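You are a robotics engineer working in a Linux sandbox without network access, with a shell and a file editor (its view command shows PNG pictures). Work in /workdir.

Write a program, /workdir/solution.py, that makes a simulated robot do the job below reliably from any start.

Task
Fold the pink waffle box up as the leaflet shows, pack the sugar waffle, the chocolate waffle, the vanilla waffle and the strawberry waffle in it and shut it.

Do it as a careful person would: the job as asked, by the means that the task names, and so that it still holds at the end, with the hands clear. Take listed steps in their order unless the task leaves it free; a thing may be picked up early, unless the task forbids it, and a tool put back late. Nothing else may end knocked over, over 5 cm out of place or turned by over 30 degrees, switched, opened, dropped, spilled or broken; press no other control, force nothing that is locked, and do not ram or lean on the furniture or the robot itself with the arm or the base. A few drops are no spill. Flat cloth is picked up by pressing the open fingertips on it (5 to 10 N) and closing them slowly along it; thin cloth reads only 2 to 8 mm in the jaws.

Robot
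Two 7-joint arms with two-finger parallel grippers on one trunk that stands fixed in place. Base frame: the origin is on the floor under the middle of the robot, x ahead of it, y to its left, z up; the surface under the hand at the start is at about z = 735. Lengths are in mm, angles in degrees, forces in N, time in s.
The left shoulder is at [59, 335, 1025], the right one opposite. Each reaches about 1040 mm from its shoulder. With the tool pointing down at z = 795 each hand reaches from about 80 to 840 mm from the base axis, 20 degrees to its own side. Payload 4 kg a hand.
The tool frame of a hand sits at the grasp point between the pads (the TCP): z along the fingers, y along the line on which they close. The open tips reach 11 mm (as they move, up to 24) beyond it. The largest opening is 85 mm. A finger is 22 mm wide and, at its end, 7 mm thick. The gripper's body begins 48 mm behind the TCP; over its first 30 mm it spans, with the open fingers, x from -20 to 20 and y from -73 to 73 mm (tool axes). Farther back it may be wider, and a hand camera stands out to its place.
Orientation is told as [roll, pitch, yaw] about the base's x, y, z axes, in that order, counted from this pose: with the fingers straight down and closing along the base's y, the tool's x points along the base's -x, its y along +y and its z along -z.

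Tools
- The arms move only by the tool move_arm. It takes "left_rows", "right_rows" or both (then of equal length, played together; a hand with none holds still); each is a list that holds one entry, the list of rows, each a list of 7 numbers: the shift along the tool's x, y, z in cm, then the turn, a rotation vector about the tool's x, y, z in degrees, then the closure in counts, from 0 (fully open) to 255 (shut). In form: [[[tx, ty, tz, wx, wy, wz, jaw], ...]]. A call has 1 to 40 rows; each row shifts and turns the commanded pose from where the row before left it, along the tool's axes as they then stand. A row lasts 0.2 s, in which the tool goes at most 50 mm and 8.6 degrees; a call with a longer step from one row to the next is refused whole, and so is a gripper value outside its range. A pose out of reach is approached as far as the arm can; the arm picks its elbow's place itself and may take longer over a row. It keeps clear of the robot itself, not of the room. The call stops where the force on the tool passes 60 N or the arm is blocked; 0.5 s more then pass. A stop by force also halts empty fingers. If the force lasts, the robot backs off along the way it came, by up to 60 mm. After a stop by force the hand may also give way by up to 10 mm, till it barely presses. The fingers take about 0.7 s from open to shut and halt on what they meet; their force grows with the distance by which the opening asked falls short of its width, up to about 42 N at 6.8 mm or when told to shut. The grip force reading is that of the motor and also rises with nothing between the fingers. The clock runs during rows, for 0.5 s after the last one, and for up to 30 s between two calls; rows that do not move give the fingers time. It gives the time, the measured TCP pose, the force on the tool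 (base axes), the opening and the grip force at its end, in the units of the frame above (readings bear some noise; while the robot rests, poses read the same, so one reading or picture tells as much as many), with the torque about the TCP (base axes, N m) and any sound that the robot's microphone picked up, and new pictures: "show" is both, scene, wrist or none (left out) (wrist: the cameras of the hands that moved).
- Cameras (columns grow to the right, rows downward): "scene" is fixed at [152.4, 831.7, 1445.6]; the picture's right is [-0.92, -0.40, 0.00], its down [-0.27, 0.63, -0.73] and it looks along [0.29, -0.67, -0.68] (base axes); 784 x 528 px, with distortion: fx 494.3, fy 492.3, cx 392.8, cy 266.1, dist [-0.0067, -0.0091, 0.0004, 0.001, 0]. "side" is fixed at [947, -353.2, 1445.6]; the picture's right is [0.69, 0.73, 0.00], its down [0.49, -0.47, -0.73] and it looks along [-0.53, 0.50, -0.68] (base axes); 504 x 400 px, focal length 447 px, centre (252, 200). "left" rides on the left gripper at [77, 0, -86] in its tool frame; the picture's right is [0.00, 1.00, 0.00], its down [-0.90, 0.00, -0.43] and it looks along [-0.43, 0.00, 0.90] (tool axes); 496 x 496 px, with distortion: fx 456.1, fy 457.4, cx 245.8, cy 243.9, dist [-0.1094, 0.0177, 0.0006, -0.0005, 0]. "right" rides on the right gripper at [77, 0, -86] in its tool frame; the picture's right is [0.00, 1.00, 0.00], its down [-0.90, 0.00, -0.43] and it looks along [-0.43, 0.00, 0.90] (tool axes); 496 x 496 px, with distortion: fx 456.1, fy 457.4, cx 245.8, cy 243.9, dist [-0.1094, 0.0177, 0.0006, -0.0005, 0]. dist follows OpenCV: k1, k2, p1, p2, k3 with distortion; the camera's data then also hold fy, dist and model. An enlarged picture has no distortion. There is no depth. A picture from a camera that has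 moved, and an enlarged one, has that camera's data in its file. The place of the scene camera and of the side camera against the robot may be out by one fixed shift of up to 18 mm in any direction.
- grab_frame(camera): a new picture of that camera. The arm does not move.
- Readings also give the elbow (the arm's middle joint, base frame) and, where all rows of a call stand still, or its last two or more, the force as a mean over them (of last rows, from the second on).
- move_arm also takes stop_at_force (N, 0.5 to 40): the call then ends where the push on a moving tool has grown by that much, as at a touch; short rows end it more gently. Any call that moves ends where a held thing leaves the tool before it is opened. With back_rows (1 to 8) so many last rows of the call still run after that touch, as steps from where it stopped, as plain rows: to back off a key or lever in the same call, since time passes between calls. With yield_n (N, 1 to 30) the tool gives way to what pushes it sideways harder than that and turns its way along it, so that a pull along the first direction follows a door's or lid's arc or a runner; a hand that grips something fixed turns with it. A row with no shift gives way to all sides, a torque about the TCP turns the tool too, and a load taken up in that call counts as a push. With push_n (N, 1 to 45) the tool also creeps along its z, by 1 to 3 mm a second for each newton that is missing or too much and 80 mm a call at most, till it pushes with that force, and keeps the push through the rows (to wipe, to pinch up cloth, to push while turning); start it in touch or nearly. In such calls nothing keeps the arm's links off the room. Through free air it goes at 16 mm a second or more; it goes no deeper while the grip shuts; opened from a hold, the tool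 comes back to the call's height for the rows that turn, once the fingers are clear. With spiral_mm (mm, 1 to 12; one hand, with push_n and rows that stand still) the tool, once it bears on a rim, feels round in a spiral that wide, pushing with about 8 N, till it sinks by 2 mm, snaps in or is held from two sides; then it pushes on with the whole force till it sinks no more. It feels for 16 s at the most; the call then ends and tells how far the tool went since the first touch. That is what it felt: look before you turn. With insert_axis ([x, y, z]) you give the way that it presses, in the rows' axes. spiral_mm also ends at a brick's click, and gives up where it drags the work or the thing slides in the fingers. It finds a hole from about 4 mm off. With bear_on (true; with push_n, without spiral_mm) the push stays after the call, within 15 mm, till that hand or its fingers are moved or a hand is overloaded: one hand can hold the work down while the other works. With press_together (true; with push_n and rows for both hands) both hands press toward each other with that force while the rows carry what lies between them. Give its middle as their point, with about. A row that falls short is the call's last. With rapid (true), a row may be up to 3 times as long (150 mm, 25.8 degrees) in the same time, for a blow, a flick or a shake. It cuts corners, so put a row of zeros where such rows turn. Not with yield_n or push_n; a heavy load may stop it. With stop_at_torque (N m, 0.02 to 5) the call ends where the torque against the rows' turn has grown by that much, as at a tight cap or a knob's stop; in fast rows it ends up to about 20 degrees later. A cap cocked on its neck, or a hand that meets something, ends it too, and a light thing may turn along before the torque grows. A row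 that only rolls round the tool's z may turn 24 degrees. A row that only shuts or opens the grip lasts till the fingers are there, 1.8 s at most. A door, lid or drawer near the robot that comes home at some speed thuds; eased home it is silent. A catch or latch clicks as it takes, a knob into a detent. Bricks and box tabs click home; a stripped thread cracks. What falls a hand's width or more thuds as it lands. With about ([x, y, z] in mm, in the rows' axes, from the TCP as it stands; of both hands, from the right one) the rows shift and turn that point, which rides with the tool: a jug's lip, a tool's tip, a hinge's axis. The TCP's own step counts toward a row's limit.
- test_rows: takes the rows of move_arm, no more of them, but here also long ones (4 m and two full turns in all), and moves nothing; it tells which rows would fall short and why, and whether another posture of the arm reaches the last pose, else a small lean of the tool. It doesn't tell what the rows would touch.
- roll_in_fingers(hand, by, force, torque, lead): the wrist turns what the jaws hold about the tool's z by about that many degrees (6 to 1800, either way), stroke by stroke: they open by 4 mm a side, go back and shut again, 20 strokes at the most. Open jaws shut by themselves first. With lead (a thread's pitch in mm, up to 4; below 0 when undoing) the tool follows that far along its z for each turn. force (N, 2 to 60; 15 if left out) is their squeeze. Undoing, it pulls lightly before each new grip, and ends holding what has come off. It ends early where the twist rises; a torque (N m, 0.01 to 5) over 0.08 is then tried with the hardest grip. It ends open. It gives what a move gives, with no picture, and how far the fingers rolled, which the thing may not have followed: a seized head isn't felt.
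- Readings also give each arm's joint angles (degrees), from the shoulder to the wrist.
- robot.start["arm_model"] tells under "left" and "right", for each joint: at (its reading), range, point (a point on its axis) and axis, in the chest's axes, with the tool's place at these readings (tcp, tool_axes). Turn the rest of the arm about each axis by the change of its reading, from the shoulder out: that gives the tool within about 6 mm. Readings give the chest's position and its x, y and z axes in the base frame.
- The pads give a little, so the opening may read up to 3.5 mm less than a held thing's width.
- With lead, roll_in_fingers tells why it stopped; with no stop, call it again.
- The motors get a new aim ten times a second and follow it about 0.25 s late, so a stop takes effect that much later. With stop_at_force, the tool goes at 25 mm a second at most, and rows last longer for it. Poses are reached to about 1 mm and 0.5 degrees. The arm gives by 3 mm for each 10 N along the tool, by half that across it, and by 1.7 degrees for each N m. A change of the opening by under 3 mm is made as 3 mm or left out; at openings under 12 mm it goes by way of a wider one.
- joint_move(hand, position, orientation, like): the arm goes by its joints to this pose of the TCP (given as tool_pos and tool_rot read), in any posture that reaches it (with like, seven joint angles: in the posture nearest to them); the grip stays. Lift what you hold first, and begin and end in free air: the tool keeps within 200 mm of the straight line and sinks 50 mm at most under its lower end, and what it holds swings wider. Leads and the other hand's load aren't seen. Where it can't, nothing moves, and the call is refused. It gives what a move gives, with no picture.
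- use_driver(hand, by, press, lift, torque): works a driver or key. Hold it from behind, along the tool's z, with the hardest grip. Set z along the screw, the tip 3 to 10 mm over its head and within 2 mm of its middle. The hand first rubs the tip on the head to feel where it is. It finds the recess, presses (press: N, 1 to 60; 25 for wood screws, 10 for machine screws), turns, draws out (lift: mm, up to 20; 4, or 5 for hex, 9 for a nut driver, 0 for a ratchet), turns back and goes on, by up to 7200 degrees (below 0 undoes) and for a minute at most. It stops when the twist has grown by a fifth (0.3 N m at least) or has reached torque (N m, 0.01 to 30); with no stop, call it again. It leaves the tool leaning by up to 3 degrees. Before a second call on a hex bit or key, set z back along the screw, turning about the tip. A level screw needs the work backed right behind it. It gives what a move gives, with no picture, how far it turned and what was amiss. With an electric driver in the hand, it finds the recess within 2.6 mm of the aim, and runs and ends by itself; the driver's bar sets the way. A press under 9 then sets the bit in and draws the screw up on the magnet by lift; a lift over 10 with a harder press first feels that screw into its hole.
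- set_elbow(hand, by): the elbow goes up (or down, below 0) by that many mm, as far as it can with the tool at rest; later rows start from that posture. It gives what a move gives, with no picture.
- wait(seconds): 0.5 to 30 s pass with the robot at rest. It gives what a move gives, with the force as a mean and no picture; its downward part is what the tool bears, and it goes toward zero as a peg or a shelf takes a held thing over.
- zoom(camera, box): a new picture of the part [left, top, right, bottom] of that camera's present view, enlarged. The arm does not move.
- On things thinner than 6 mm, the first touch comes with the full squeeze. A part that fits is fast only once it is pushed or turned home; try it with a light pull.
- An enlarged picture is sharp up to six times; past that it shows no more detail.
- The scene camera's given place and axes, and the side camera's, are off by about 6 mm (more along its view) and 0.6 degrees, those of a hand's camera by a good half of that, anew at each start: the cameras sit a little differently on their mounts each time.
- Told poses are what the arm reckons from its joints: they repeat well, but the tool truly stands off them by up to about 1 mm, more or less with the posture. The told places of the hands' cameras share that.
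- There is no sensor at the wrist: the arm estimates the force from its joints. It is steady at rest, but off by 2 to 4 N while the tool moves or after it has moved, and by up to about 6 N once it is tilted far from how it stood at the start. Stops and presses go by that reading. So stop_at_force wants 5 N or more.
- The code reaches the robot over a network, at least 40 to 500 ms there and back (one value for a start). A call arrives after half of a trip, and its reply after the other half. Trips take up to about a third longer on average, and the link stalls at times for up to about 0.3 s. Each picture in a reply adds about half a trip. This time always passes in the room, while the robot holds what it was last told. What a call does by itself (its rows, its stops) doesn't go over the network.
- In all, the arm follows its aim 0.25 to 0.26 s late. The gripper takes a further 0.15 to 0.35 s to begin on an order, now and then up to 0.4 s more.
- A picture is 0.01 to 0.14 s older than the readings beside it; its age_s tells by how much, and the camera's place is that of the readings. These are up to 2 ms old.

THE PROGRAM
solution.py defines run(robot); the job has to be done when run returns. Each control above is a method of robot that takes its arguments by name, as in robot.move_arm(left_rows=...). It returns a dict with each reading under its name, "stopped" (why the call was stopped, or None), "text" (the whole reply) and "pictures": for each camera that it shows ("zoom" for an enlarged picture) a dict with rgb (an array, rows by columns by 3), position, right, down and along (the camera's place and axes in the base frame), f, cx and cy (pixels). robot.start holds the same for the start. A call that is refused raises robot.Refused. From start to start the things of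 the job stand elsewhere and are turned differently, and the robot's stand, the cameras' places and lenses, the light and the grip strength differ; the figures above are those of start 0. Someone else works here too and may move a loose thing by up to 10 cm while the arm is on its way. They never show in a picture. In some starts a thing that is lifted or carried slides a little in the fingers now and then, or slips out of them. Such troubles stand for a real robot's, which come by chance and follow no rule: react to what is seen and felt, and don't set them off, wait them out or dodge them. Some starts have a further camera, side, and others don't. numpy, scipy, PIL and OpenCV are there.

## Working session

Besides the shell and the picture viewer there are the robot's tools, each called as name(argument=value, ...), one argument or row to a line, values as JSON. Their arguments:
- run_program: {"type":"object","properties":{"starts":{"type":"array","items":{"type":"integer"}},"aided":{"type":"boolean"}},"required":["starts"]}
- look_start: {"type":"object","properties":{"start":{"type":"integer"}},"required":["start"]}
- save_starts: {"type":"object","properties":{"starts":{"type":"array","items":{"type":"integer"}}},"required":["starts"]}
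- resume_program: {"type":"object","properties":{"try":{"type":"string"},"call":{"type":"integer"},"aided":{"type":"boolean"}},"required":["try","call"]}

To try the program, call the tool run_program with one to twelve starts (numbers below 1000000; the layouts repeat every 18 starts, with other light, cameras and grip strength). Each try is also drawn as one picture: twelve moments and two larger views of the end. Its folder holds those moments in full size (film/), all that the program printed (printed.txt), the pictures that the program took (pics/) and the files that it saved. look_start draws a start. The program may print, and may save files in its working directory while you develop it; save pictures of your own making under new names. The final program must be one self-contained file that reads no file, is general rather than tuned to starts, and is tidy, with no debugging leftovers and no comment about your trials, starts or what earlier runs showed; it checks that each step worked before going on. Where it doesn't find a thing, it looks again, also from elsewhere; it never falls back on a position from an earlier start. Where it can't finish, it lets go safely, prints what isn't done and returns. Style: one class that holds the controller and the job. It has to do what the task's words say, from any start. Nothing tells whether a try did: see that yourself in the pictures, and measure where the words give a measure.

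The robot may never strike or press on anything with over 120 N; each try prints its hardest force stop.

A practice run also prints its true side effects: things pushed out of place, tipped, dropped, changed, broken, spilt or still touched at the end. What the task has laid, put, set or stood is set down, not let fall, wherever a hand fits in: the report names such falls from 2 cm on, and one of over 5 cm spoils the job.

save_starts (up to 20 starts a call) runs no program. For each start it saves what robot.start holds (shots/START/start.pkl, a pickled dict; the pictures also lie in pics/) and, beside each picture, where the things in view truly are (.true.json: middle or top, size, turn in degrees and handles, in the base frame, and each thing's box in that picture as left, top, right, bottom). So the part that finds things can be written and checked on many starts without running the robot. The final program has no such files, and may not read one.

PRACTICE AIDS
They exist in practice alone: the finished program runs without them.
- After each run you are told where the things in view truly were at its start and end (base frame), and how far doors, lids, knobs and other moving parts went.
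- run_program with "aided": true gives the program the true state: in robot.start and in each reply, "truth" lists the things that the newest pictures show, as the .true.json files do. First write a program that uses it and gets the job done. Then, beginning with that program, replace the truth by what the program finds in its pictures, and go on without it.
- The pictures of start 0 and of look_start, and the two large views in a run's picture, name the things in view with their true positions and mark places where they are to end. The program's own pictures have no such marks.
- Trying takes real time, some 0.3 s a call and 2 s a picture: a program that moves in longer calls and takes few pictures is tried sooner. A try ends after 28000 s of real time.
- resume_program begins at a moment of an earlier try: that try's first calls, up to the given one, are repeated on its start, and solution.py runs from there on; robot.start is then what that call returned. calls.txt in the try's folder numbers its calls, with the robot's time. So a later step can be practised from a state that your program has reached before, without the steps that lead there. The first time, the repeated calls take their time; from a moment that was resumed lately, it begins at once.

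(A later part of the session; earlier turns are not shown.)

```bash
cd /workdir; ls; wc -l src/*.py; cat src/a_head.py src/b_arm.py
```

```text
build.py
col.py
exp.py
fake.py
handview.py
lay.py
lib.py
off.py
old
p.sh
pics
rect.py
runs
shots
solution.py
src
start0
t1.py
t2.py
t3.py
t4.py
t5.py
t6.py
t7.py
t8.py
t9.py
view
  249 src/a_head.py
  156 src/b_arm.py
  215 src/c_see.py
  141 src/d_fold.py
  130 src/dev.py
   71 src/e_lid.py
   94 src/f_pack.py
  153 src/g_job.py
 1209 total
"""Folds a roll-front waffle box from its flat blank, packs four waffles in it and shuts it.

Box frame: origin on the table under the middle of the box's floor, y from the front wall to the lid,
x across and away from the robot, z up. A pose on the table is (x, y, yaw).
Lengths are in mm, angles in degrees, forces in N.
"""
import re

import cv2
import numpy as np
from scipy.optimize import least_squares
from scipy.spatial.transform import Rotation

LEFT, RIGHT = "left", "right"
ACROSS, UP = np.array([1.0, 0.0, 0.0]), np.array([0.0, 0.0, 1.0])
TOOL_DOWN = np.diag([-1.0, 1.0, -1.0])
TABLE = 735.0

# The arms and their grippers.
FULL_OPENING = 85.0
PAD_HALF_WIDTH, PAD_THICKNESS = 11.0, 6.5
GIVE_SIDEWAYS, GIVE_DOWN = 0.7, 0.6
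WRIST_TO_TCP, SHORTEST_REACH, LONGEST_REACH = 309.5, 252.0, 700.0
MIDDLE_YAW = {LEFT: 120.0, RIGHT: -100.0}

# How far the mount of a fixed camera and that of a hand's camera may be off: shifts, then turns.
MOUNT_DOUBT = (np.array([6.0, 6.0, 8.0, 0.3, 0.3, 0.3]), np.array([1.5, 1.5, 2.0, 0.15, 0.15, 0.15]))

# The card's colour shows this far beyond its edges.
FRINGE = 1.7

# The blank, measured between the middles of its creases.
CARD = 2.0
HALF_X, HALF_Y = 106.3, 85.5
WALL, RIM, INNER = 48.5, 5.7, 45.5
EAR_Y = 82.7
LID, LID_HALF_X, WING, FLAP = 161.5, 102.0, 38.5, 40.0
LID_Y = HALF_Y + WALL


def strip(root, end, length):
    """The outline of a panel with these half widths at its crease and at its end."""
    return np.array([(-root, 0.0), (root, 0.0), (end, length), (-end, length)])


FRONT_EAR = np.array([(1.2, 0.0), (45.6, 0.0), (45.6, 40.0), (35.2, 58.3), (1.2, 58.3)])
BACK_EAR = np.array([(1.2, 0.0), (45.6, 0.0), (45.6, 37.0), (35.6, 54.6), (1.2, 54.6)])
WING_OUTLINE = np.array([(4.5, 0.0), (157.0, 0.0), (139.6, 39.8), (51.5, 39.8), (34.0, 31.0), (19.5, 20.3), (10.0, 10.0)])

# Each panel: the one it hangs on, its crease's place and heading there, and its outline (x along the crease).
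PANELS = {
    "floor": (None, (0.0, 0.0), 0.0, strip(HALF_X, HALF_X, 2 * HALF_Y) - (0.0, HALF_Y)),
    "far wall": ("floor", (HALF_X, 0.0), -90.0, strip(EAR_Y, EAR_Y, 47.7)),
    "near wall": ("floor", (-HALF_X, 0.0), 90.0, strip(EAR_Y, EAR_Y, 47.7)),
    "far front ear": ("far wall", (EAR_Y, 0.0), -90.0, FRONT_EAR * (-1, 1)),
    "far back ear": ("far wall", (-EAR_Y, 0.0), 90.0, BACK_EAR),
    "near front ear": ("near wall", (-EAR_Y, 0.0), 90.0, FRONT_EAR),
    "near back ear": ("near wall", (EAR_Y, 0.0), -90.0, BACK_EAR * (-1, 1)),
    "front wall": ("floor", (0.0, -HALF_Y), 180.0, strip(105.5, 105.5, WALL)),
    "rim": ("front wall", (0.0, WALL), 0.0, strip(102.5, 102.5, RIM)),
    "inner wall": ("rim", (0.0, RIM), 0.0, strip(102.5, 100.3, INNER + 0.5)),
    "back wall": ("floor", (0.0, HALF_Y), 0.0, strip(105.5, 105.5, WALL)),
    "lid": ("back wall", (0.0, WALL), 0.0, strip(LID_HALF_X, LID_HALF_X, LID)),
    "far wing": ("lid", (LID_HALF_X, 0.0), -90.0, WING_OUTLINE * (-1, 1)),
    "near wing": ("lid", (-LID_HALF_X, 0.0), 90.0, WING_OUTLINE),
    "flap": ("lid", (0.0, LID), 0.0, strip(96.3, 85.2, FLAP + 0.7)),
}

# The other things: half sizes, and the leaflet's face from the middle of its foot.
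TRAY = np.array([85.0, 125.0, 12.0])
WAFFLE = np.array([42.0, 27.5, 20.0])
POCKET_PITCH = np.array([15.6, 16.3])
LEAFLET_HALF_WIDTH, LEAFLET_SLOPE = 210.0, 0.506

# Where each waffle goes in the box, with the fingertips' height: by the front wall the knuckles have to clear the rim.
BEDS = {"sugar": (46.0, 40.0, 12.0), "chocolate": (-46.0, 40.0, 12.0),
        "vanilla": (46.0, -27.0, 16.5), "strawberry": (-46.0, -27.0, 16.5)}

# Where the box is taken to slide it: hand, place in the box frame, yaw, and the fingertips' height.
HANDLES = {"far wall": (LEFT, HALF_X, 0.0, 90.0, 14.0), "near wall": (LEFT, -HALF_X, 0.0, 90.0, 14.0),
           "front wall": (RIGHT, 0.0, RIM / 2 - HALF_Y, 0.0, 26.0)}

# The outermost places of the hands in each step: hand, fingertips in the box frame, yaw, lean toward +y, opening.
STATIONS = {
    "far wall": [(RIGHT, -70, 0, 2, -90, -20, 85), (LEFT, 176, 0, 0, 0, 0, 70), (LEFT, 110, 0, 14, 90, 0, 45)],
    "near wall": [(RIGHT, 30, 0, 2, -90, -20, 85), (LEFT, -176, 0, 0, 0, 0, 70)],
    "back ears": [(RIGHT, 0, -35, 2, -90, -20, 85), (LEFT, 141, 123, 17, 90, 0, 22), (LEFT, -141, 123, 17, 90, 0, 22)],
    "front ears": [(RIGHT, 141, -123, 17, -90, -12, 22), (RIGHT, -141, -123, 17, -90, 0, 22)],
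    "front wall": [(RIGHT, 0, -206, 0, -90, 0, 60), (RIGHT, 0, -60, 9, 0, 0, 40), (LEFT, 110, 0, 14, 90, 0, 45)],
    "far wing": [(RIGHT, -62, 219, 2, -90, -36, 85), (LEFT, 162, 229, 0, 0, 0, 55), (LEFT, 110, 0, 14, 90, 0, 45)],
    "near wing": [(RIGHT, 25, 219, 2, -90, -36, 85), (LEFT, -162, 229, 0, 0, 0, 55)],
    "flap": [(RIGHT, 0, 195, 2, -90, -36, 85), (LEFT, 0, 356, 0, 270, 0, 70)],
    "back wall": [(LEFT, 102, 208, 52, 90, 50, 30), (LEFT, 102, 73, 77, 90, -40, 0)],
    "packing": [(RIGHT, 46, 40, 12, 0, 0, 58), (RIGHT, -46, -27, 16, 0, 0, 58)],
    "lid": [(LEFT, 0, 348, 45, 180, 33, 76), (LEFT, 0, 55, 26, 180, 33, 76)],
}
# The steps that are best done at one place, with the pose of the box that suits the arms best.
STAGES = [(("far wall", "near wall", "back ears", "front ears", "front wall"), (480.0, 220.0, 0.0)),
          (("far wing", "near wing", "flap", "back wall", "packing", "lid"), (480.0, 50.0, 0.0))]


def sin(angle):
    return np.sin(np.radians(angle))


def cos(angle):
    return np.cos(np.radians(angle))


def turn(axis, angle):
    """The matrix of a turn about an axis."""
    return cv2.Rodrigues(np.radians(angle) * np.asarray(axis, float))[0]


def wrap(angle, period=360.0):
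    return (angle + period / 2) % period - period / 2


def attitude(yaw, lean_x=0.0, lean_y=0.0):
    """Tool axes for fingers that point down, with the wrist leaning toward +x and +y."""
    return turn([-lean_y, lean_x, 0.0], 1.0) @ turn(UP, yaw) @ TOOL_DOWN


def attitude_of(axes):
    """The yaw and the two leans that give these tool axes."""
    back = -axes[:, 2]
    lean = np.degrees(np.arccos(np.clip(back[2], -1, 1))) * back[:2] / max(np.hypot(*back[:2]), 1e-9)
    upright = turn([lean[1], -lean[0], 0.0], 1.0) @ axes @ TOOL_DOWN
    return np.array([np.degrees(np.arctan2(upright[1, 0], upright[0, 0])), *lean])


def tip_reach(opening):
    """How far the fingertips stand beyond the TCP."""
    return 23.7 - 0.94 * (56.96 - np.sqrt(57.15 ** 2 - (opening / 2 - 4.7) ** 2))


def hand_corners(opening):
    """The outermost points of a hand and its camera, in the tool frame."""
    tip, knuckle = tip_reach(opening), opening / 2 + 33.0
    half = np.array([(11, opening / 2 + PAD_THICKNESS, tip), (-11, opening / 2 + PAD_THICKNESS, tip),
                     (20, knuckle, tip - 37), (-20, knuckle, tip - 37), (20, max(knuckle, 62), -45), (-20, max(knuckle, 62), -45),
                     (-55, 20, -104), (99, 17, -85), (78, 47, -140)])
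    return np.vstack([half, half * (1, -1, 1)])


def placed(poses, points):
    """Points of a thing in the base frame, for one pose of it or for an array of poses."""
    x, y, yaw = np.moveaxis(np.asarray(poses, float)[..., None], -2, 0)
    u, v, w = np.asarray(points, float).T
    return np.stack([x + u * cos(yaw) - v * sin(yaw), y + u * sin(yaw) + v * cos(yaw), TABLE + w + 0 * x], -1)


def within(pose, points):
    """Points of the base frame in the frame of a thing."""
    return (points - [pose[0], pose[1], TABLE]) @ turn(UP, pose[2])


def grid(*axes):
    """All combinations of these values, one to a row."""
    return np.stack(np.meshgrid(*axes, indexing="ij"), -1).reshape(-1, len(axes))


def steps(reach, step):
    return np.arange(-(reach // step), reach // step + 1) * step


def panel_frames(angles):
    """The axes and the origin of each panel in the box frame, with the creases at these angles."""
    frames = {None: (np.eye(3), CARD / 2 * UP)}
    for name, (parent, crease, heading, _) in PANELS.items():
        axes, origin = frames[parent]
        frames[name] = axes @ turn(UP, heading) @ turn(ACROSS, angles[name]), origin + axes[:, :2] @ crease
    return np.array([frames[name][0] for name in PANELS]), np.array([frames[name][1] for name in PANELS])


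def folded(angles, panels, points):
    """Points, each given in the frame of its panel, in the box frame."""
    axes, origins = panel_frames(angles)
    return np.einsum("nij,nj->ni", axes[panels], points) + origins[panels]


def edge_points(spacing):
    """Points along the panels' outlines: their panels, places and directions."""
    rows = []
    for panel, (*_, outline) in enumerate(PANELS.values()):
        for start, end in zip(outline, np.roll(outline, -1, 0)):
            length = np.linalg.norm(end - start)
            rows += [(panel, *(start + (end - start) * (i + 0.5) / (length // spacing)), 0.0, *(end - start) / length, 0.0)
                     for i in range(int(length // spacing))]
    rows = np.array(rows)
    return rows[:, 0].astype(int), rows[:, 1:4], rows[:, 4:]


# ---------------------------------------------------------------- pictures

def make_view(camera, picture):
    """A picture without its distortion, with its pixels sorted by colour."""
    lens = np.array([[picture["f"], 0, picture["cx"]], [0, picture.get("fy", picture["f"]), picture["cy"]], [0, 0, 1]], float)
    rgb = cv2.undistort(np.ascontiguousarray(picture["rgb"]), lens, np.array(picture.get("dist", np.zeros(5)), float))
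    red, green, blue = np.moveaxis(cv2.GaussianBlur(rgb.astype(np.float32), (0, 0), 0.8) + 4.0, -1, 0)
    redness, yellowness = np.log(red / green), np.log(green / blue)
    return {"camera": camera, "lens": lens, "rgb": rgb, "redness": redness, "yellowness": yellowness, "light": green,
            "position": np.array(picture["position"], float),
            "axes": np.array([picture["right"], picture["down"], picture["along"]], float),
            "pink": (redness > 0.24) & (yellowness < 0.3) & (red > 40),
            "wood": (redness > 0.18) & (yellowness > 0.36) & (red > 40),
            "blue": (redness < -0.03) & (yellowness < 0.05) & (green > 15) & (green < 90),
            "white": (np.abs(redness) < 0.17) & (yellowness < 0.3) & (green > 95)}


def in_camera(view, mount, points):
    """Points in a camera's axes, given its mount's error: a shift and a rotation vector."""
    return ((points - view["position"]) @ view["axes"].T - mount[:3]) @ turn(mount[3:], 1.0)


def to_pixels(view, points):
    """Where points, given in a camera's axes, show in its picture."""
    depth = np.where(points[..., 2:] > 10.0, points[..., 2:], 1e-3)
    return points[..., :2] / depth * view["lens"].diagonal()[:2] + view["lens"][:2, 2]


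def sample(image, pixels):
    """The picture's values at these pixels, interpolated; zero outside it."""
    flat = np.clip(pixels.reshape(-1, 2), -9, 9999).astype(np.float32)
    flat = np.vstack([flat, np.zeros((1000 - len(flat) % 1000, 2), np.float32)]).reshape(-1, 1000, 2)
    values = cv2.remap(image.astype(np.float32), flat, None, cv2.INTER_LINEAR)
    return values.ravel()[:pixels.size // 2].reshape(pixels.shape[:-1])


def silhouette(view, polygons):
    """The pixels that polygons, given in a camera's axes, cover."""
    mask = np.zeros(view["pink"].shape, np.uint8)
    for polygon in polygons:
        corners = []
        for start, end in zip(polygon, np.roll(polygon, -1, 0)):
            if start[2] > 15.0:
                corners.append(start)
            if (start[2] > 15.0) != (end[2] > 15.0):
                corners.append(start + (end - start) * (15.0 - start[2]) / (end[2] - start[2]))
        if corners:
            cv2.fillPoly(mask, [np.round(to_pixels(view, np.array(corners)) * 8).astype(np.int32)], 1, shift=3)
    return mask


def soften(misses, scale):
    """Residuals whose squares grow slowly beyond this scale, so that false matches count little."""
    return np.sign(misses) * scale * np.sqrt(np.log1p((misses / scale) ** 2))


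class WaffleBoxJob:
    """The controller of the two arms and the job that they do."""

    def __init__(self, robot):
        self.robot = robot
        self.reading = robot.start
        chest = np.array(robot.start["chest axes"], float).T
        self.shoulder = {hand: robot.start["chest position"] + chest @ robot.start["arm_model"][hand]["point"][1] for hand in (LEFT, RIGHT)}
        self.aim = {hand: self.pose(hand) for hand in (LEFT, RIGHT)}
        self.opening = {hand: FULL_OPENING for hand in (LEFT, RIGHT)}
        self.relief = {}
        self.clicks = 0
        self.carrying = False
        self.mounts = {camera: np.zeros(6) for camera in robot.start["pictures"]}
        self.angles = dict.fromkeys(PANELS, 0.0)
        self.box, self.tray, self.leaflet = np.zeros(3), None, None

    # ---------------------------------------------------------------- arms

    def pose(self, hand):
        """The measured TCP and tool axes."""
        angles = Rotation.from_euler("xyz", self.reading[hand + "_tool_rot"], degrees=True)
        return np.array(self.reading[hand + "_tool_pos"], float), angles.as_matrix() @ TOOL_DOWN

    def force(self, hand):
        return np.array(self.reading[hand + "_wrist_force"], float)

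    def move(self, hand, way, step=45.0, **options):
        """Goes straight through the waypoints (TCP, axes[, opening]); a repeated one waits for a row.

        Tells whether the hand got to the end. Card that slides off the fingers stops a call, but not the move.
        """
        place, axes = self.aim[hand]
        poses, rows = [], []
        for goal, goal_axes, *opening in way:
            self.opening[hand] = opening[0] if opening else self.opening[hand]
            jaw = int(round(255 * (1 - self.opening[hand] / FULL_OPENING)))
            rotation = Rotation.from_matrix(axes.T @ goal_axes).as_rotvec(degrees=True)
            count = int(max(1, np.ceil(np.linalg.norm(goal - place) / step), np.ceil(np.linalg.norm(rotation) / 8.0)))
            shift, rotation = (goal - place) / count, rotation / count
            for _ in range(count):
                rows.append([*map(float, axes.T @ shift / 10), *map(float, rotation), jaw])
                place, axes = place + shift, axes @ turn(rotation, 1.0)
                poses.append((place, axes, self.opening[hand]))
        self.aim[hand] = place, axes
        for first in range(0, len(rows), 40):
            self.reading = self.robot.move_arm(**{hand + "_rows": [rows[first:first + 40]]}, **options)
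            self.clicks += str(self.reading.get("heard")).count("click")
            if self.reading["stopped"] or "out of reach" in self.reading["text"]:
                self.aim[hand] = self.pose(hand)
                slid = re.search(r"row (\d+).*held thing", self.reading["stopped"] or "")
                if self.carrying or not slid:
                    return False
                return self.move(hand, poses[first + int(slid[1]):] or poses[-1:], step, **options)
        return True

    def shift(self, hand, by, step=45.0, **options):
        place, axes = self.aim[hand]
        return self.move(hand, [(place + by, axes)], step, **options)

    def rest(self, seconds):
        self.reading = self.robot.wait(seconds=seconds)

    def travel(self, hand, goal, goal_axes, opening=None, height=130.0):
        """Rises to this height over the table, crosses over, turning the way the wrist allows, and comes down."""
        place, axes = self.aim[hand]
        level = TABLE + height + tip_reach(0.0)
        start = np.array([place[0], place[1], max(place[2], level)])
        end = np.array([goal[0], goal[1], max(goal[2], level)])
        first, last = attitude_of(axes), attitude_of(goal_axes)
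        first[0], last[0] = MIDDLE_YAW[hand] + wrap(np.array([first[0], last[0]]) - MIDDLE_YAW[hand])
        count = int(max(np.linalg.norm(end - start) / 44, np.linalg.norm(last - first) / 7.8)) + 1
        way = [(start + t * (end - start), attitude(*(first + t * (last - first)))) for t in np.linspace(0, 1, count + 1)]
        opening = self.opening[hand] if opening is None else opening
        way = [way[0]] + [(*pose, opening) for pose in way[1:] + [(goal, goal_axes)]]
        if not self.move(hand, way):
            raise RuntimeError(f"the {hand} hand did not get to its place")

    def swing_to(self, hand, goal, goal_axes):
        """Goes by the joints to a pose in free air, into a posture with the elbow outward and room for the wrist to turn."""
        mirror = 1.0 if hand == RIGHT else -1.0
        bearing = mirror * np.degrees(np.arctan2(*(goal - self.shoulder[hand])[1::-1]))
        like = [bearing - 20.0, 35.0, -30.0, 85.0, 15.0, 65.0, min(160.0 + mirror * attitude_of(goal_axes)[0] - bearing, 165.0)]
        orientation = Rotation.from_matrix(goal_axes @ TOOL_DOWN).as_euler("xyz", degrees=True)
        try:
            self.reading = self.robot.joint_move(hand=hand, position=goal.tolist(), orientation=orientation.tolist(), like=[*map(float, like)])
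        except self.robot.Refused:
            self.travel(hand, goal, goal_axes)
        self.aim[hand] = self.pose(hand)

    # ---------------------------------------------------------------- box frame

    def at(self, x, y, z):
        """A point of the box frame in the base frame."""
        return np.array([*self.box[:2], TABLE]) + self.along(x, y, z)

    def along(self, x, y, z):
        """A vector of the box frame in the base frame."""
        return turn(UP, self.box[2]) @ [x, y, z]

    def axes(self, yaw, lean_x=0.0, lean_y=0.0):
        """An attitude that is told in the box frame."""
        return turn(UP, self.box[2]) @ attitude(yaw, lean_x, lean_y)

    @staticmethod
    def tip_at(point, axes, opening):
        """The TCP pose that puts the middle between the fingertips over a point, their lowest corner at its height."""
        drop = PAD_HALF_WIDTH * abs(axes[2, 0]) + (opening / 2 + PAD_THICKNESS) * abs(axes[2, 1])
        return point + drop * UP - tip_reach(opening) * axes[:, 2], axes

    def hold(self, hand, x, y, axes, push=34.0, against=(0.0, 0.0), height=70.0, level=CARD):
        """Presses the card on the table with both fingertips, till that hand is lifted off.

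        The arm pushes sideways as it gives; that push is taken out, or turned against the one to come.
        """
        self.travel(hand, *self.tip_at(self.at(x, y, level + 3), axes, FULL_OPENING), FULL_OPENING, height)
        free = self.force(hand)
        press = dict(push_n=push, bear_on=True, insert_axis=[float(v) for v in -UP @ axes])
        self.move(hand, [self.aim[hand]] * 4, **press)
        sideways = (self.force(hand) - free - self.along(*against, 0.0)) * [1, 1, 0]
        self.move(hand, [(self.aim[hand][0] + GIVE_SIDEWAYS * sideways, axes)] * 3, **press)
        self.relief[hand] = GIVE_DOWN * push * UP - GIVE_SIDEWAYS * sideways
        before = self.box
        if not self.locate_box(self.take()) or np.linalg.norm(self.box - before) > 12.0:
            raise RuntimeError("the box is not where it was")
        if (self.force(hand) - free)[2] < 0.4 * push:
            raise RuntimeError(f"the {hand} hand does not hold the box down")

    def lift_off(self, hand):
        """Unloads a hand that presses along the way it was loaded, so that it drags nothing, and lifts it."""
        start = self.pose(hand)[0]
        place, axes = self.aim[hand]
        eased = place + self.relief.pop(hand, 0.0)
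        self.move(hand, [(eased, axes), (eased + 25.0 * UP, axes)], step=10.0)
        for _ in range(2):
            self.aim[hand] = self.pose(hand)
            if self.aim[hand][0][2] > start[2] + 12:
                break
            self.shift(hand, 25.0 * UP, step=12.5)
        self.aim[hand] = self.pose(hand)

    def drag(self, wall, goal):
        """Takes the box by a standing wall and slides it to a new pose (x, y, yaw)."""
        hand, x, y, yaw, tips = HANDLES[wall]
        axes = self.axes(yaw)
        place = self.tip_at(self.at(x, y, tips), axes, 0.0)[0]
        over = place + 4.0 * self.along(*np.sign([x, y]), 0.0)
        self.travel(hand, over, axes, 45.0, height=70.0)
        self.move(hand, [(over, axes, 20.0), (place, axes, 0.0)] + [(place, axes)] * 4)
        origin = self.at(0, 0, 0)
        change = np.r_[goal[:2] - self.box[:2], 0.0]
        swing = wrap(goal[2] - self.box[2])
        way = [(origin + t * change + turn(UP, t * swing) @ (place - origin), turn(UP, t * swing) @ axes)
               for t in np.linspace(0, 1, 2 + int(max(np.linalg.norm(change) / 20, abs(swing) / 4)))]
        self.box = np.array(goal, float)
        self.move(hand, way + way[-1:] + [(*way[-1], 45.0)] * 4)
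```

```bash
cd /workdir; cat src/d_fold.py src/e_lid.py
```

```text
    # ---------------------------------------------------------------- folding

    def flap_poses(self, hinge, outward, yaw, opening):
        """Gives a function for the poses of a hand that works on a flap with the sides of its two fingers.

        Its arguments: how far the fingers' near sides stand out from the crease, the height of their tips,
        by how much the first finger is higher than the second, and by how much it is nearer to the crease.
        """
        outward = turn(UP, self.box[2]) @ [*outward, 0.0]
        along = np.cross(UP, outward)
        span = opening + PAD_THICKNESS

        def pose(out, height, higher=0.0, nearer=0.0):
            axes = turn(outward, np.degrees(higher / span)) @ turn(UP, np.degrees(nearer / span)) @ self.axes(yaw)
            point = self.at(*hinge, height) + outward * (out + PAD_HALF_WIDTH)
            return point - tip_reach(opening) * axes[:, 2], axes

        return pose, outward

    def catch_edge(self, hand, pose, outward, length, opening, push=9.0, height=70.0):
        """Gets the fingers' sides behind the edge of a flap that lies flat on the table.

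        One finger bears on the edge and lifts it by friction; then the other, still down on the table,
        takes the edge over well above its tip. Gives the table's height, the edge's distance from the
        crease, and the rows of that handover.
        """
        lead = 5.0
        self.travel(hand, *pose(length + 10, 5.0, -0.8, lead), opening, height)
        free = self.force(hand)
        self.move(hand, [pose(length + 10, -5.0, -0.8, lead)], step=2.5, stop_at_force=6.0)
        floor = self.pose(hand)[0][2] - pose(length + 10, 0.0, -0.8, lead)[0][2] - 0.4
        out = length + lead / 2 - push * GIVE_SIDEWAYS
        self.move(hand, [pose(length + 8, floor, -0.8, lead), pose(out, floor, -0.8, lead)], step=2.5)
        for _ in range(2):
            missing = push - (self.force(hand) - free) @ outward
            if abs(missing) < 2.0:
                break
            out -= np.clip(missing * GIVE_SIDEWAYS, -4, 4)
            self.move(hand, [pose(out, floor, -0.8, lead)], step=2.5)
        way = [pose(out - 0.4 * t, floor + 3.5 * t, -0.8 + 7 * t, lead) for t in np.linspace(0.25, 1, 4)]
        way += [pose(out - 0.4, floor + 3.5, 6.2, lead * t) for t in np.linspace(0.5, -1, 4)]
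        way += [pose(out - 1.0 - 0.5 * t, floor + 3.5 + 2.5 * t, 6.2 * (1 - t), -lead) for t in np.linspace(0.33, 1, 3)]
        return floor, out - lead / 2 + push * GIVE_SIDEWAYS, way

    def fold_flap(self, hand, hinge, outward, length, angle, yaw, opening=70.0, dwell=7.0):
        """Folds a flat flap over to this angle and keeps it there till the crease has set."""
        pose, outward = self.flap_poses(hinge, outward, yaw, opening)
        floor, edge, way = self.catch_edge(hand, pose, outward, length, opening)
        overlap = 9.0
        for a in np.arange(25.0, 86.0, 6.0):
            squeeze = np.interp(a, [25, 45, 85], [6.5, 5.0, 1.0])
            way.append(pose(length * cos(a) + (edge - length) - squeeze, floor + length * sin(a) - overlap))
        radius = length - overlap - 2
        over = [pose(radius * cos(a) + (edge - length) - 1.0 * sin(a), floor + 1 + radius * sin(a) + 0.5 * cos(a))
                for a in np.linspace(92, angle, 2 + int((angle - 92) / 8))]
        self.move(hand, way + over)
        self.rest(dwell)
        self.move(hand, over[::-2] + [pose(18.0, floor + radius), pose(18.0, floor + length + 12)])

    def fold_ear(self, hand, side, end, axes):
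        """Swings an ear inward with one finger, while the other backs its side wall from outside."""
        angle = 146.0

        def pose(a, opening, gap=0.0):
            pushing = min(1.0, a / 90.0)
            inward = 40 * sin(a) - (gap + 10.0) * (1 - pushing) - PAD_THICKNESS * (a <= 90) * pushing
            along = 40 * cos(a) + PAD_HALF_WIDTH * pushing
            middle = self.at(side * (HALF_X - inward + opening / 2), end * (EAR_Y + along), 17.0)
            return (*self.tip_at(middle, axes, opening), opening)

        def backed(a):
            return max(40 * sin(a) + 2.0, 16.0)

        self.travel(hand, *pose(0.0, 22.0, 14.0), height=70.0)
        way = [pose(a, 22.0) for a in (0.0, 15.0, 30.0)] + [pose(30.0, opening) for opening in (29.0, 36.0, 43.0, 50.0, 50.0)]
        way += [pose(a, 50.0) for a in np.linspace(45, 105, 5)]
        way += [pose(a, backed(a) + 6 * (angle - a) / (angle - 105)) for a in np.linspace(105, angle, 5)[1:]]
        self.move(hand, way)
        self.rest(4.5)
        self.move(hand, [pose(120.0, 50.0), pose(100.0, 50.0), pose(80.0, 50.0), pose(62.0, 50.0)])

    def raise_front(self, hand):
        """Lifts the front wall, with the rim and the inner wall that hang on it, off the table and stands it up."""
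        length, opening = WALL + RIM + INNER, 60.0
        pose, outward = self.flap_poses((0, -HALF_Y), (0, -1), -90.0, opening)
        floor, edge, way = self.catch_edge(hand, pose, outward, length, opening, push=7.0)
        for a in np.arange(11.0, 88.0, 4.0):
            radius = np.interp(a, [10, 30], [length - 1, length - 3])
            squeeze = np.interp(a, [10, 45, 85], [5.0, 4.0, 1.0])
            overlap = np.interp(a, [10, 50, 85], [9.0, 11.0, 18.0])
            way.append(pose(radius * cos(a) + (edge - length) - squeeze, floor + radius * sin(a) - overlap))
        self.move(hand, way)
        self.rest(2.0)
        self.move(hand, [pose(40.0, 70.0), pose(100.0, 55.0), pose(115.0, 55.0)], step=20.0)

    def roll_front(self, hand):
        """Rolls the inner wall over the ears with one finger, while the other backs the front wall, and pinches it home."""
        axes = self.axes(0, -8)

        def pose(inner, height, opening):
            return (*self.tip_at(self.at(0, inner - opening / 2, height), axes, opening), opening)

        self.move(hand, [pose(-190.0, 55.0, 40.0)])
        way = [pose(-150.0, 62.0, 40.0), pose(-118.0, 74.0, 40.0)]
        way += [pose(-83 + 38 * cos(a) - PAD_THICKNESS, 51 + 33 * sin(a), 40.0) for a in np.linspace(95, 0, 9)]
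        self.move(hand, way, step=12.0)
        self.move(hand, [pose(-49.0, 42.0, 38.0), pose(-49.0, 9.0, 38.0)], step=5.0)
        pinch = [pose(-HALF_Y - CARD / 2 + opening, 9.0, opening) for opening in np.linspace(34, 4, 7)]
        self.move(hand, pinch + [pose(-80.5, 9.0, 4.0)] * 4)
        self.move(hand, [pose(-68.0, 10.0, 30.0)] * 3 + [pose(-68.0, 80.0, 30.0)])

    def lock_front(self, hand):
        """Presses the rim down, so that the inner wall's tabs click into their slots."""
        over = self.tip_at(self.at(0, -HALF_Y + RIM / 2, WALL + 13), self.axes(0), 0.0)
        self.travel(hand, *over, 0.0, height=70.0)
        self.move(hand, [over] * 3)
        self.shift(hand, -16.0 * UP, step=3.0, stop_at_force=12.0)
        self.shift(hand, 25.0 * UP)

    def make_wall(self, side):
        self.hold(RIGHT, -70 if side > 0 else 30, 0, self.axes(-90, 0, -20), against=(0 if side > 0 else 3, 0))
        self.fold_flap(LEFT, (side * HALF_X, 0), (side, 0), WALL, 140.0, 0.0)

    def make_ears(self, end):
        """Swings in those of the two ears at this end of the box that are not yet in."""
        if end > 0:
            self.hold(RIGHT, 0, -35, self.axes(-90, 0, -20), push=20.0)
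        else:
            self.hold(LEFT, 0, 88, self.axes(0, 10), push=20.0)
        for side, name in ((1, "far"), (-1, "near")):
            if end > 0 and self.angles[name + " back ear"] < 60.0:
                self.fold_ear(LEFT, side, end, self.axes(90))
            if end < 0 and self.angles[name + " front ear"] < 60.0:
                self.fold_ear(RIGHT, side, end, self.axes(-90, 0, -12 if side > 0 else 0))

    def make_front(self):
        self.hold(LEFT, 0, 88, self.axes(0, 10))
        self.raise_front(RIGHT)
        self.roll_front(RIGHT)
        self.lock_front(RIGHT)

    def make_wing(self, side):
        middle = LID_Y + 95.0
        self.travel(LEFT, self.at(side * 175, middle, 95), self.axes(0), 55.0, height=70.0)
        self.hold(RIGHT, -62 if side > 0 else 25, middle - 10, self.axes(-90, 0, -36), against=(0 if side > 0 else 3, 0))
        self.fold_flap(LEFT, (side * LID_HALF_X, middle), (side, 0), WING, 155.0, 0.0, opening=55.0)

    def make_flap(self):
        """Creases the lid's flap only so far that it still springs against the front wall, which keeps the lid shut."""
        self.travel(LEFT, self.at(0, 370, 95), self.axes(270), 70.0, height=70.0)
        self.hold(RIGHT, 0, 195, self.axes(-90, 0, -36), against=(0, 3))
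        self.fold_flap(LEFT, (0, LID_Y + LID), (0, 1), FLAP, 103.0, 270.0)

    def raise_back(self):
        """Takes the lid by a wing, close to the back wall, and swings it upright, which creases that wall."""
        self.hold(RIGHT, -22, 5, self.axes(-90, 0, -38), push=22.0)
        axes = self.axes(90, 0, 50)
        place = self.at(LID_HALF_X, LID_Y + 27, 14) - tip_reach(0.0) * axes[:, 2]
        hinge = self.at(0, HALF_Y, CARD / 2)

        def pose(angle, back=0.0):
            swing = turn(self.along(1, 0, 0), angle)
            return hinge + swing @ (place - back * axes[:, 2] - hinge), swing @ axes

        self.travel(LEFT, *pose(0.0, 60.0), 30.0, height=70.0)
        self.move(LEFT, [pose(0.0), (*pose(0.0), 0.0)] + [pose(0.0)] * 4)
        self.move(LEFT, [pose(a) for a in np.linspace(5, 90, 18)])
        self.rest(8.0)
        self.move(LEFT, [pose(a) for a in np.linspace(85, 50, 6)] + [(*pose(50.0), 30.0)] * 4 + [pose(50.0, 70.0)])

    def lid_pusher(self, angle, gap=0.0):
        """The pose in which the left hand's front finger holds the lid at this angle to the table.

        Up to 90 degrees the back wall swings with the lid. Toward the end the finger comes straight down,
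        and the hand's other finger passes behind the back wall, with this gap.
        """
        lean, opening = 33.0, 76.0
        axes = self.axes(180, 0, lean)
        wall, reach = min(angle, 90.0), opening * cos(lean) - 1.0 - gap
        radius = min(140.0, reach / max(-cos(angle), 1e-6))
        contact = np.array([HALF_Y + WALL * cos(wall) + radius * cos(angle) + sin(angle),
                            CARD / 2 + WALL * sin(wall) + radius * sin(angle) - cos(angle)])
        corner = opening / 2 + PAD_THICKNESS * (angle < 180.0 - lean)
        middle = contact + corner * np.array([cos(lean), -sin(lean)])
        return self.at(0, *middle) - tip_reach(opening) * axes[:, 2], axes, opening

    def flap_pusher(self, lid, slope, radius=28.0):
        """The pose in which the right hand's fingertips hold the flap at this slope, with the lid this far open."""
        lean = 28.0
        axes = self.axes(-90, 0, -lean)
        root = np.array([HALF_Y - LID * cos(lid), CARD / 2 + WALL + LID * sin(lid)])
        contact = root - radius * np.array([cos(slope), sin(slope)]) - [1.0, 0.0]
        middle = contact - PAD_HALF_WIDTH * np.array([cos(lean), sin(lean)])
        return self.at(0, *middle) - tip_reach(FULL_OPENING) * axes[:, 2], axes

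    def shut_lid(self):
        """Brings the lid over, tucks its flap in behind the front wall and presses it home."""
        self.hold(RIGHT, 0, -HALF_Y + 1.0, self.axes(-90, 0, -28), push=12.0, level=WALL - 1, height=90.0)
        place, axes, opening = self.lid_pusher(22.0)
        self.travel(LEFT, place + self.along(0, 50, 0), axes, opening, height=190.0)
        self.move(LEFT, [self.lid_pusher(a, 4.0) for a in np.arange(22.0, 123.0, 4.0)])
        self.lift_off(RIGHT)
        self.move(RIGHT, [self.flap_pusher(24.0, 10.0, 75.0)])
        self.move(LEFT, [self.lid_pusher(a, 4.0) for a in np.arange(126.0, 157.0, 3.0)] + [self.lid_pusher(156.0)])
        self.move(RIGHT, [self.flap_pusher(24.0, slope) for slope in np.arange(10.0, 91.0, 5.0)] + [self.flap_pusher(22.0, 88.0, 27.0)])
        for lid, radius in ((20.0, 30.0), (16.0, 30.0), (13.0, 24.0), (10.0, 16.0)):
            self.move(LEFT, [self.lid_pusher(180.0 - lid)])
            self.move(RIGHT, [self.flap_pusher(lid, 88.0, radius)])
        self.shift(RIGHT, self.along(0, -70, 30))
        self.move(LEFT, [self.lid_pusher(a) for a in np.arange(172.0, 186.0, 2.0)], stop_at_force=12.0)
        self.rest(6.0)
        self.shift(LEFT, self.along(0, 10, 20), step=5.0)
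```

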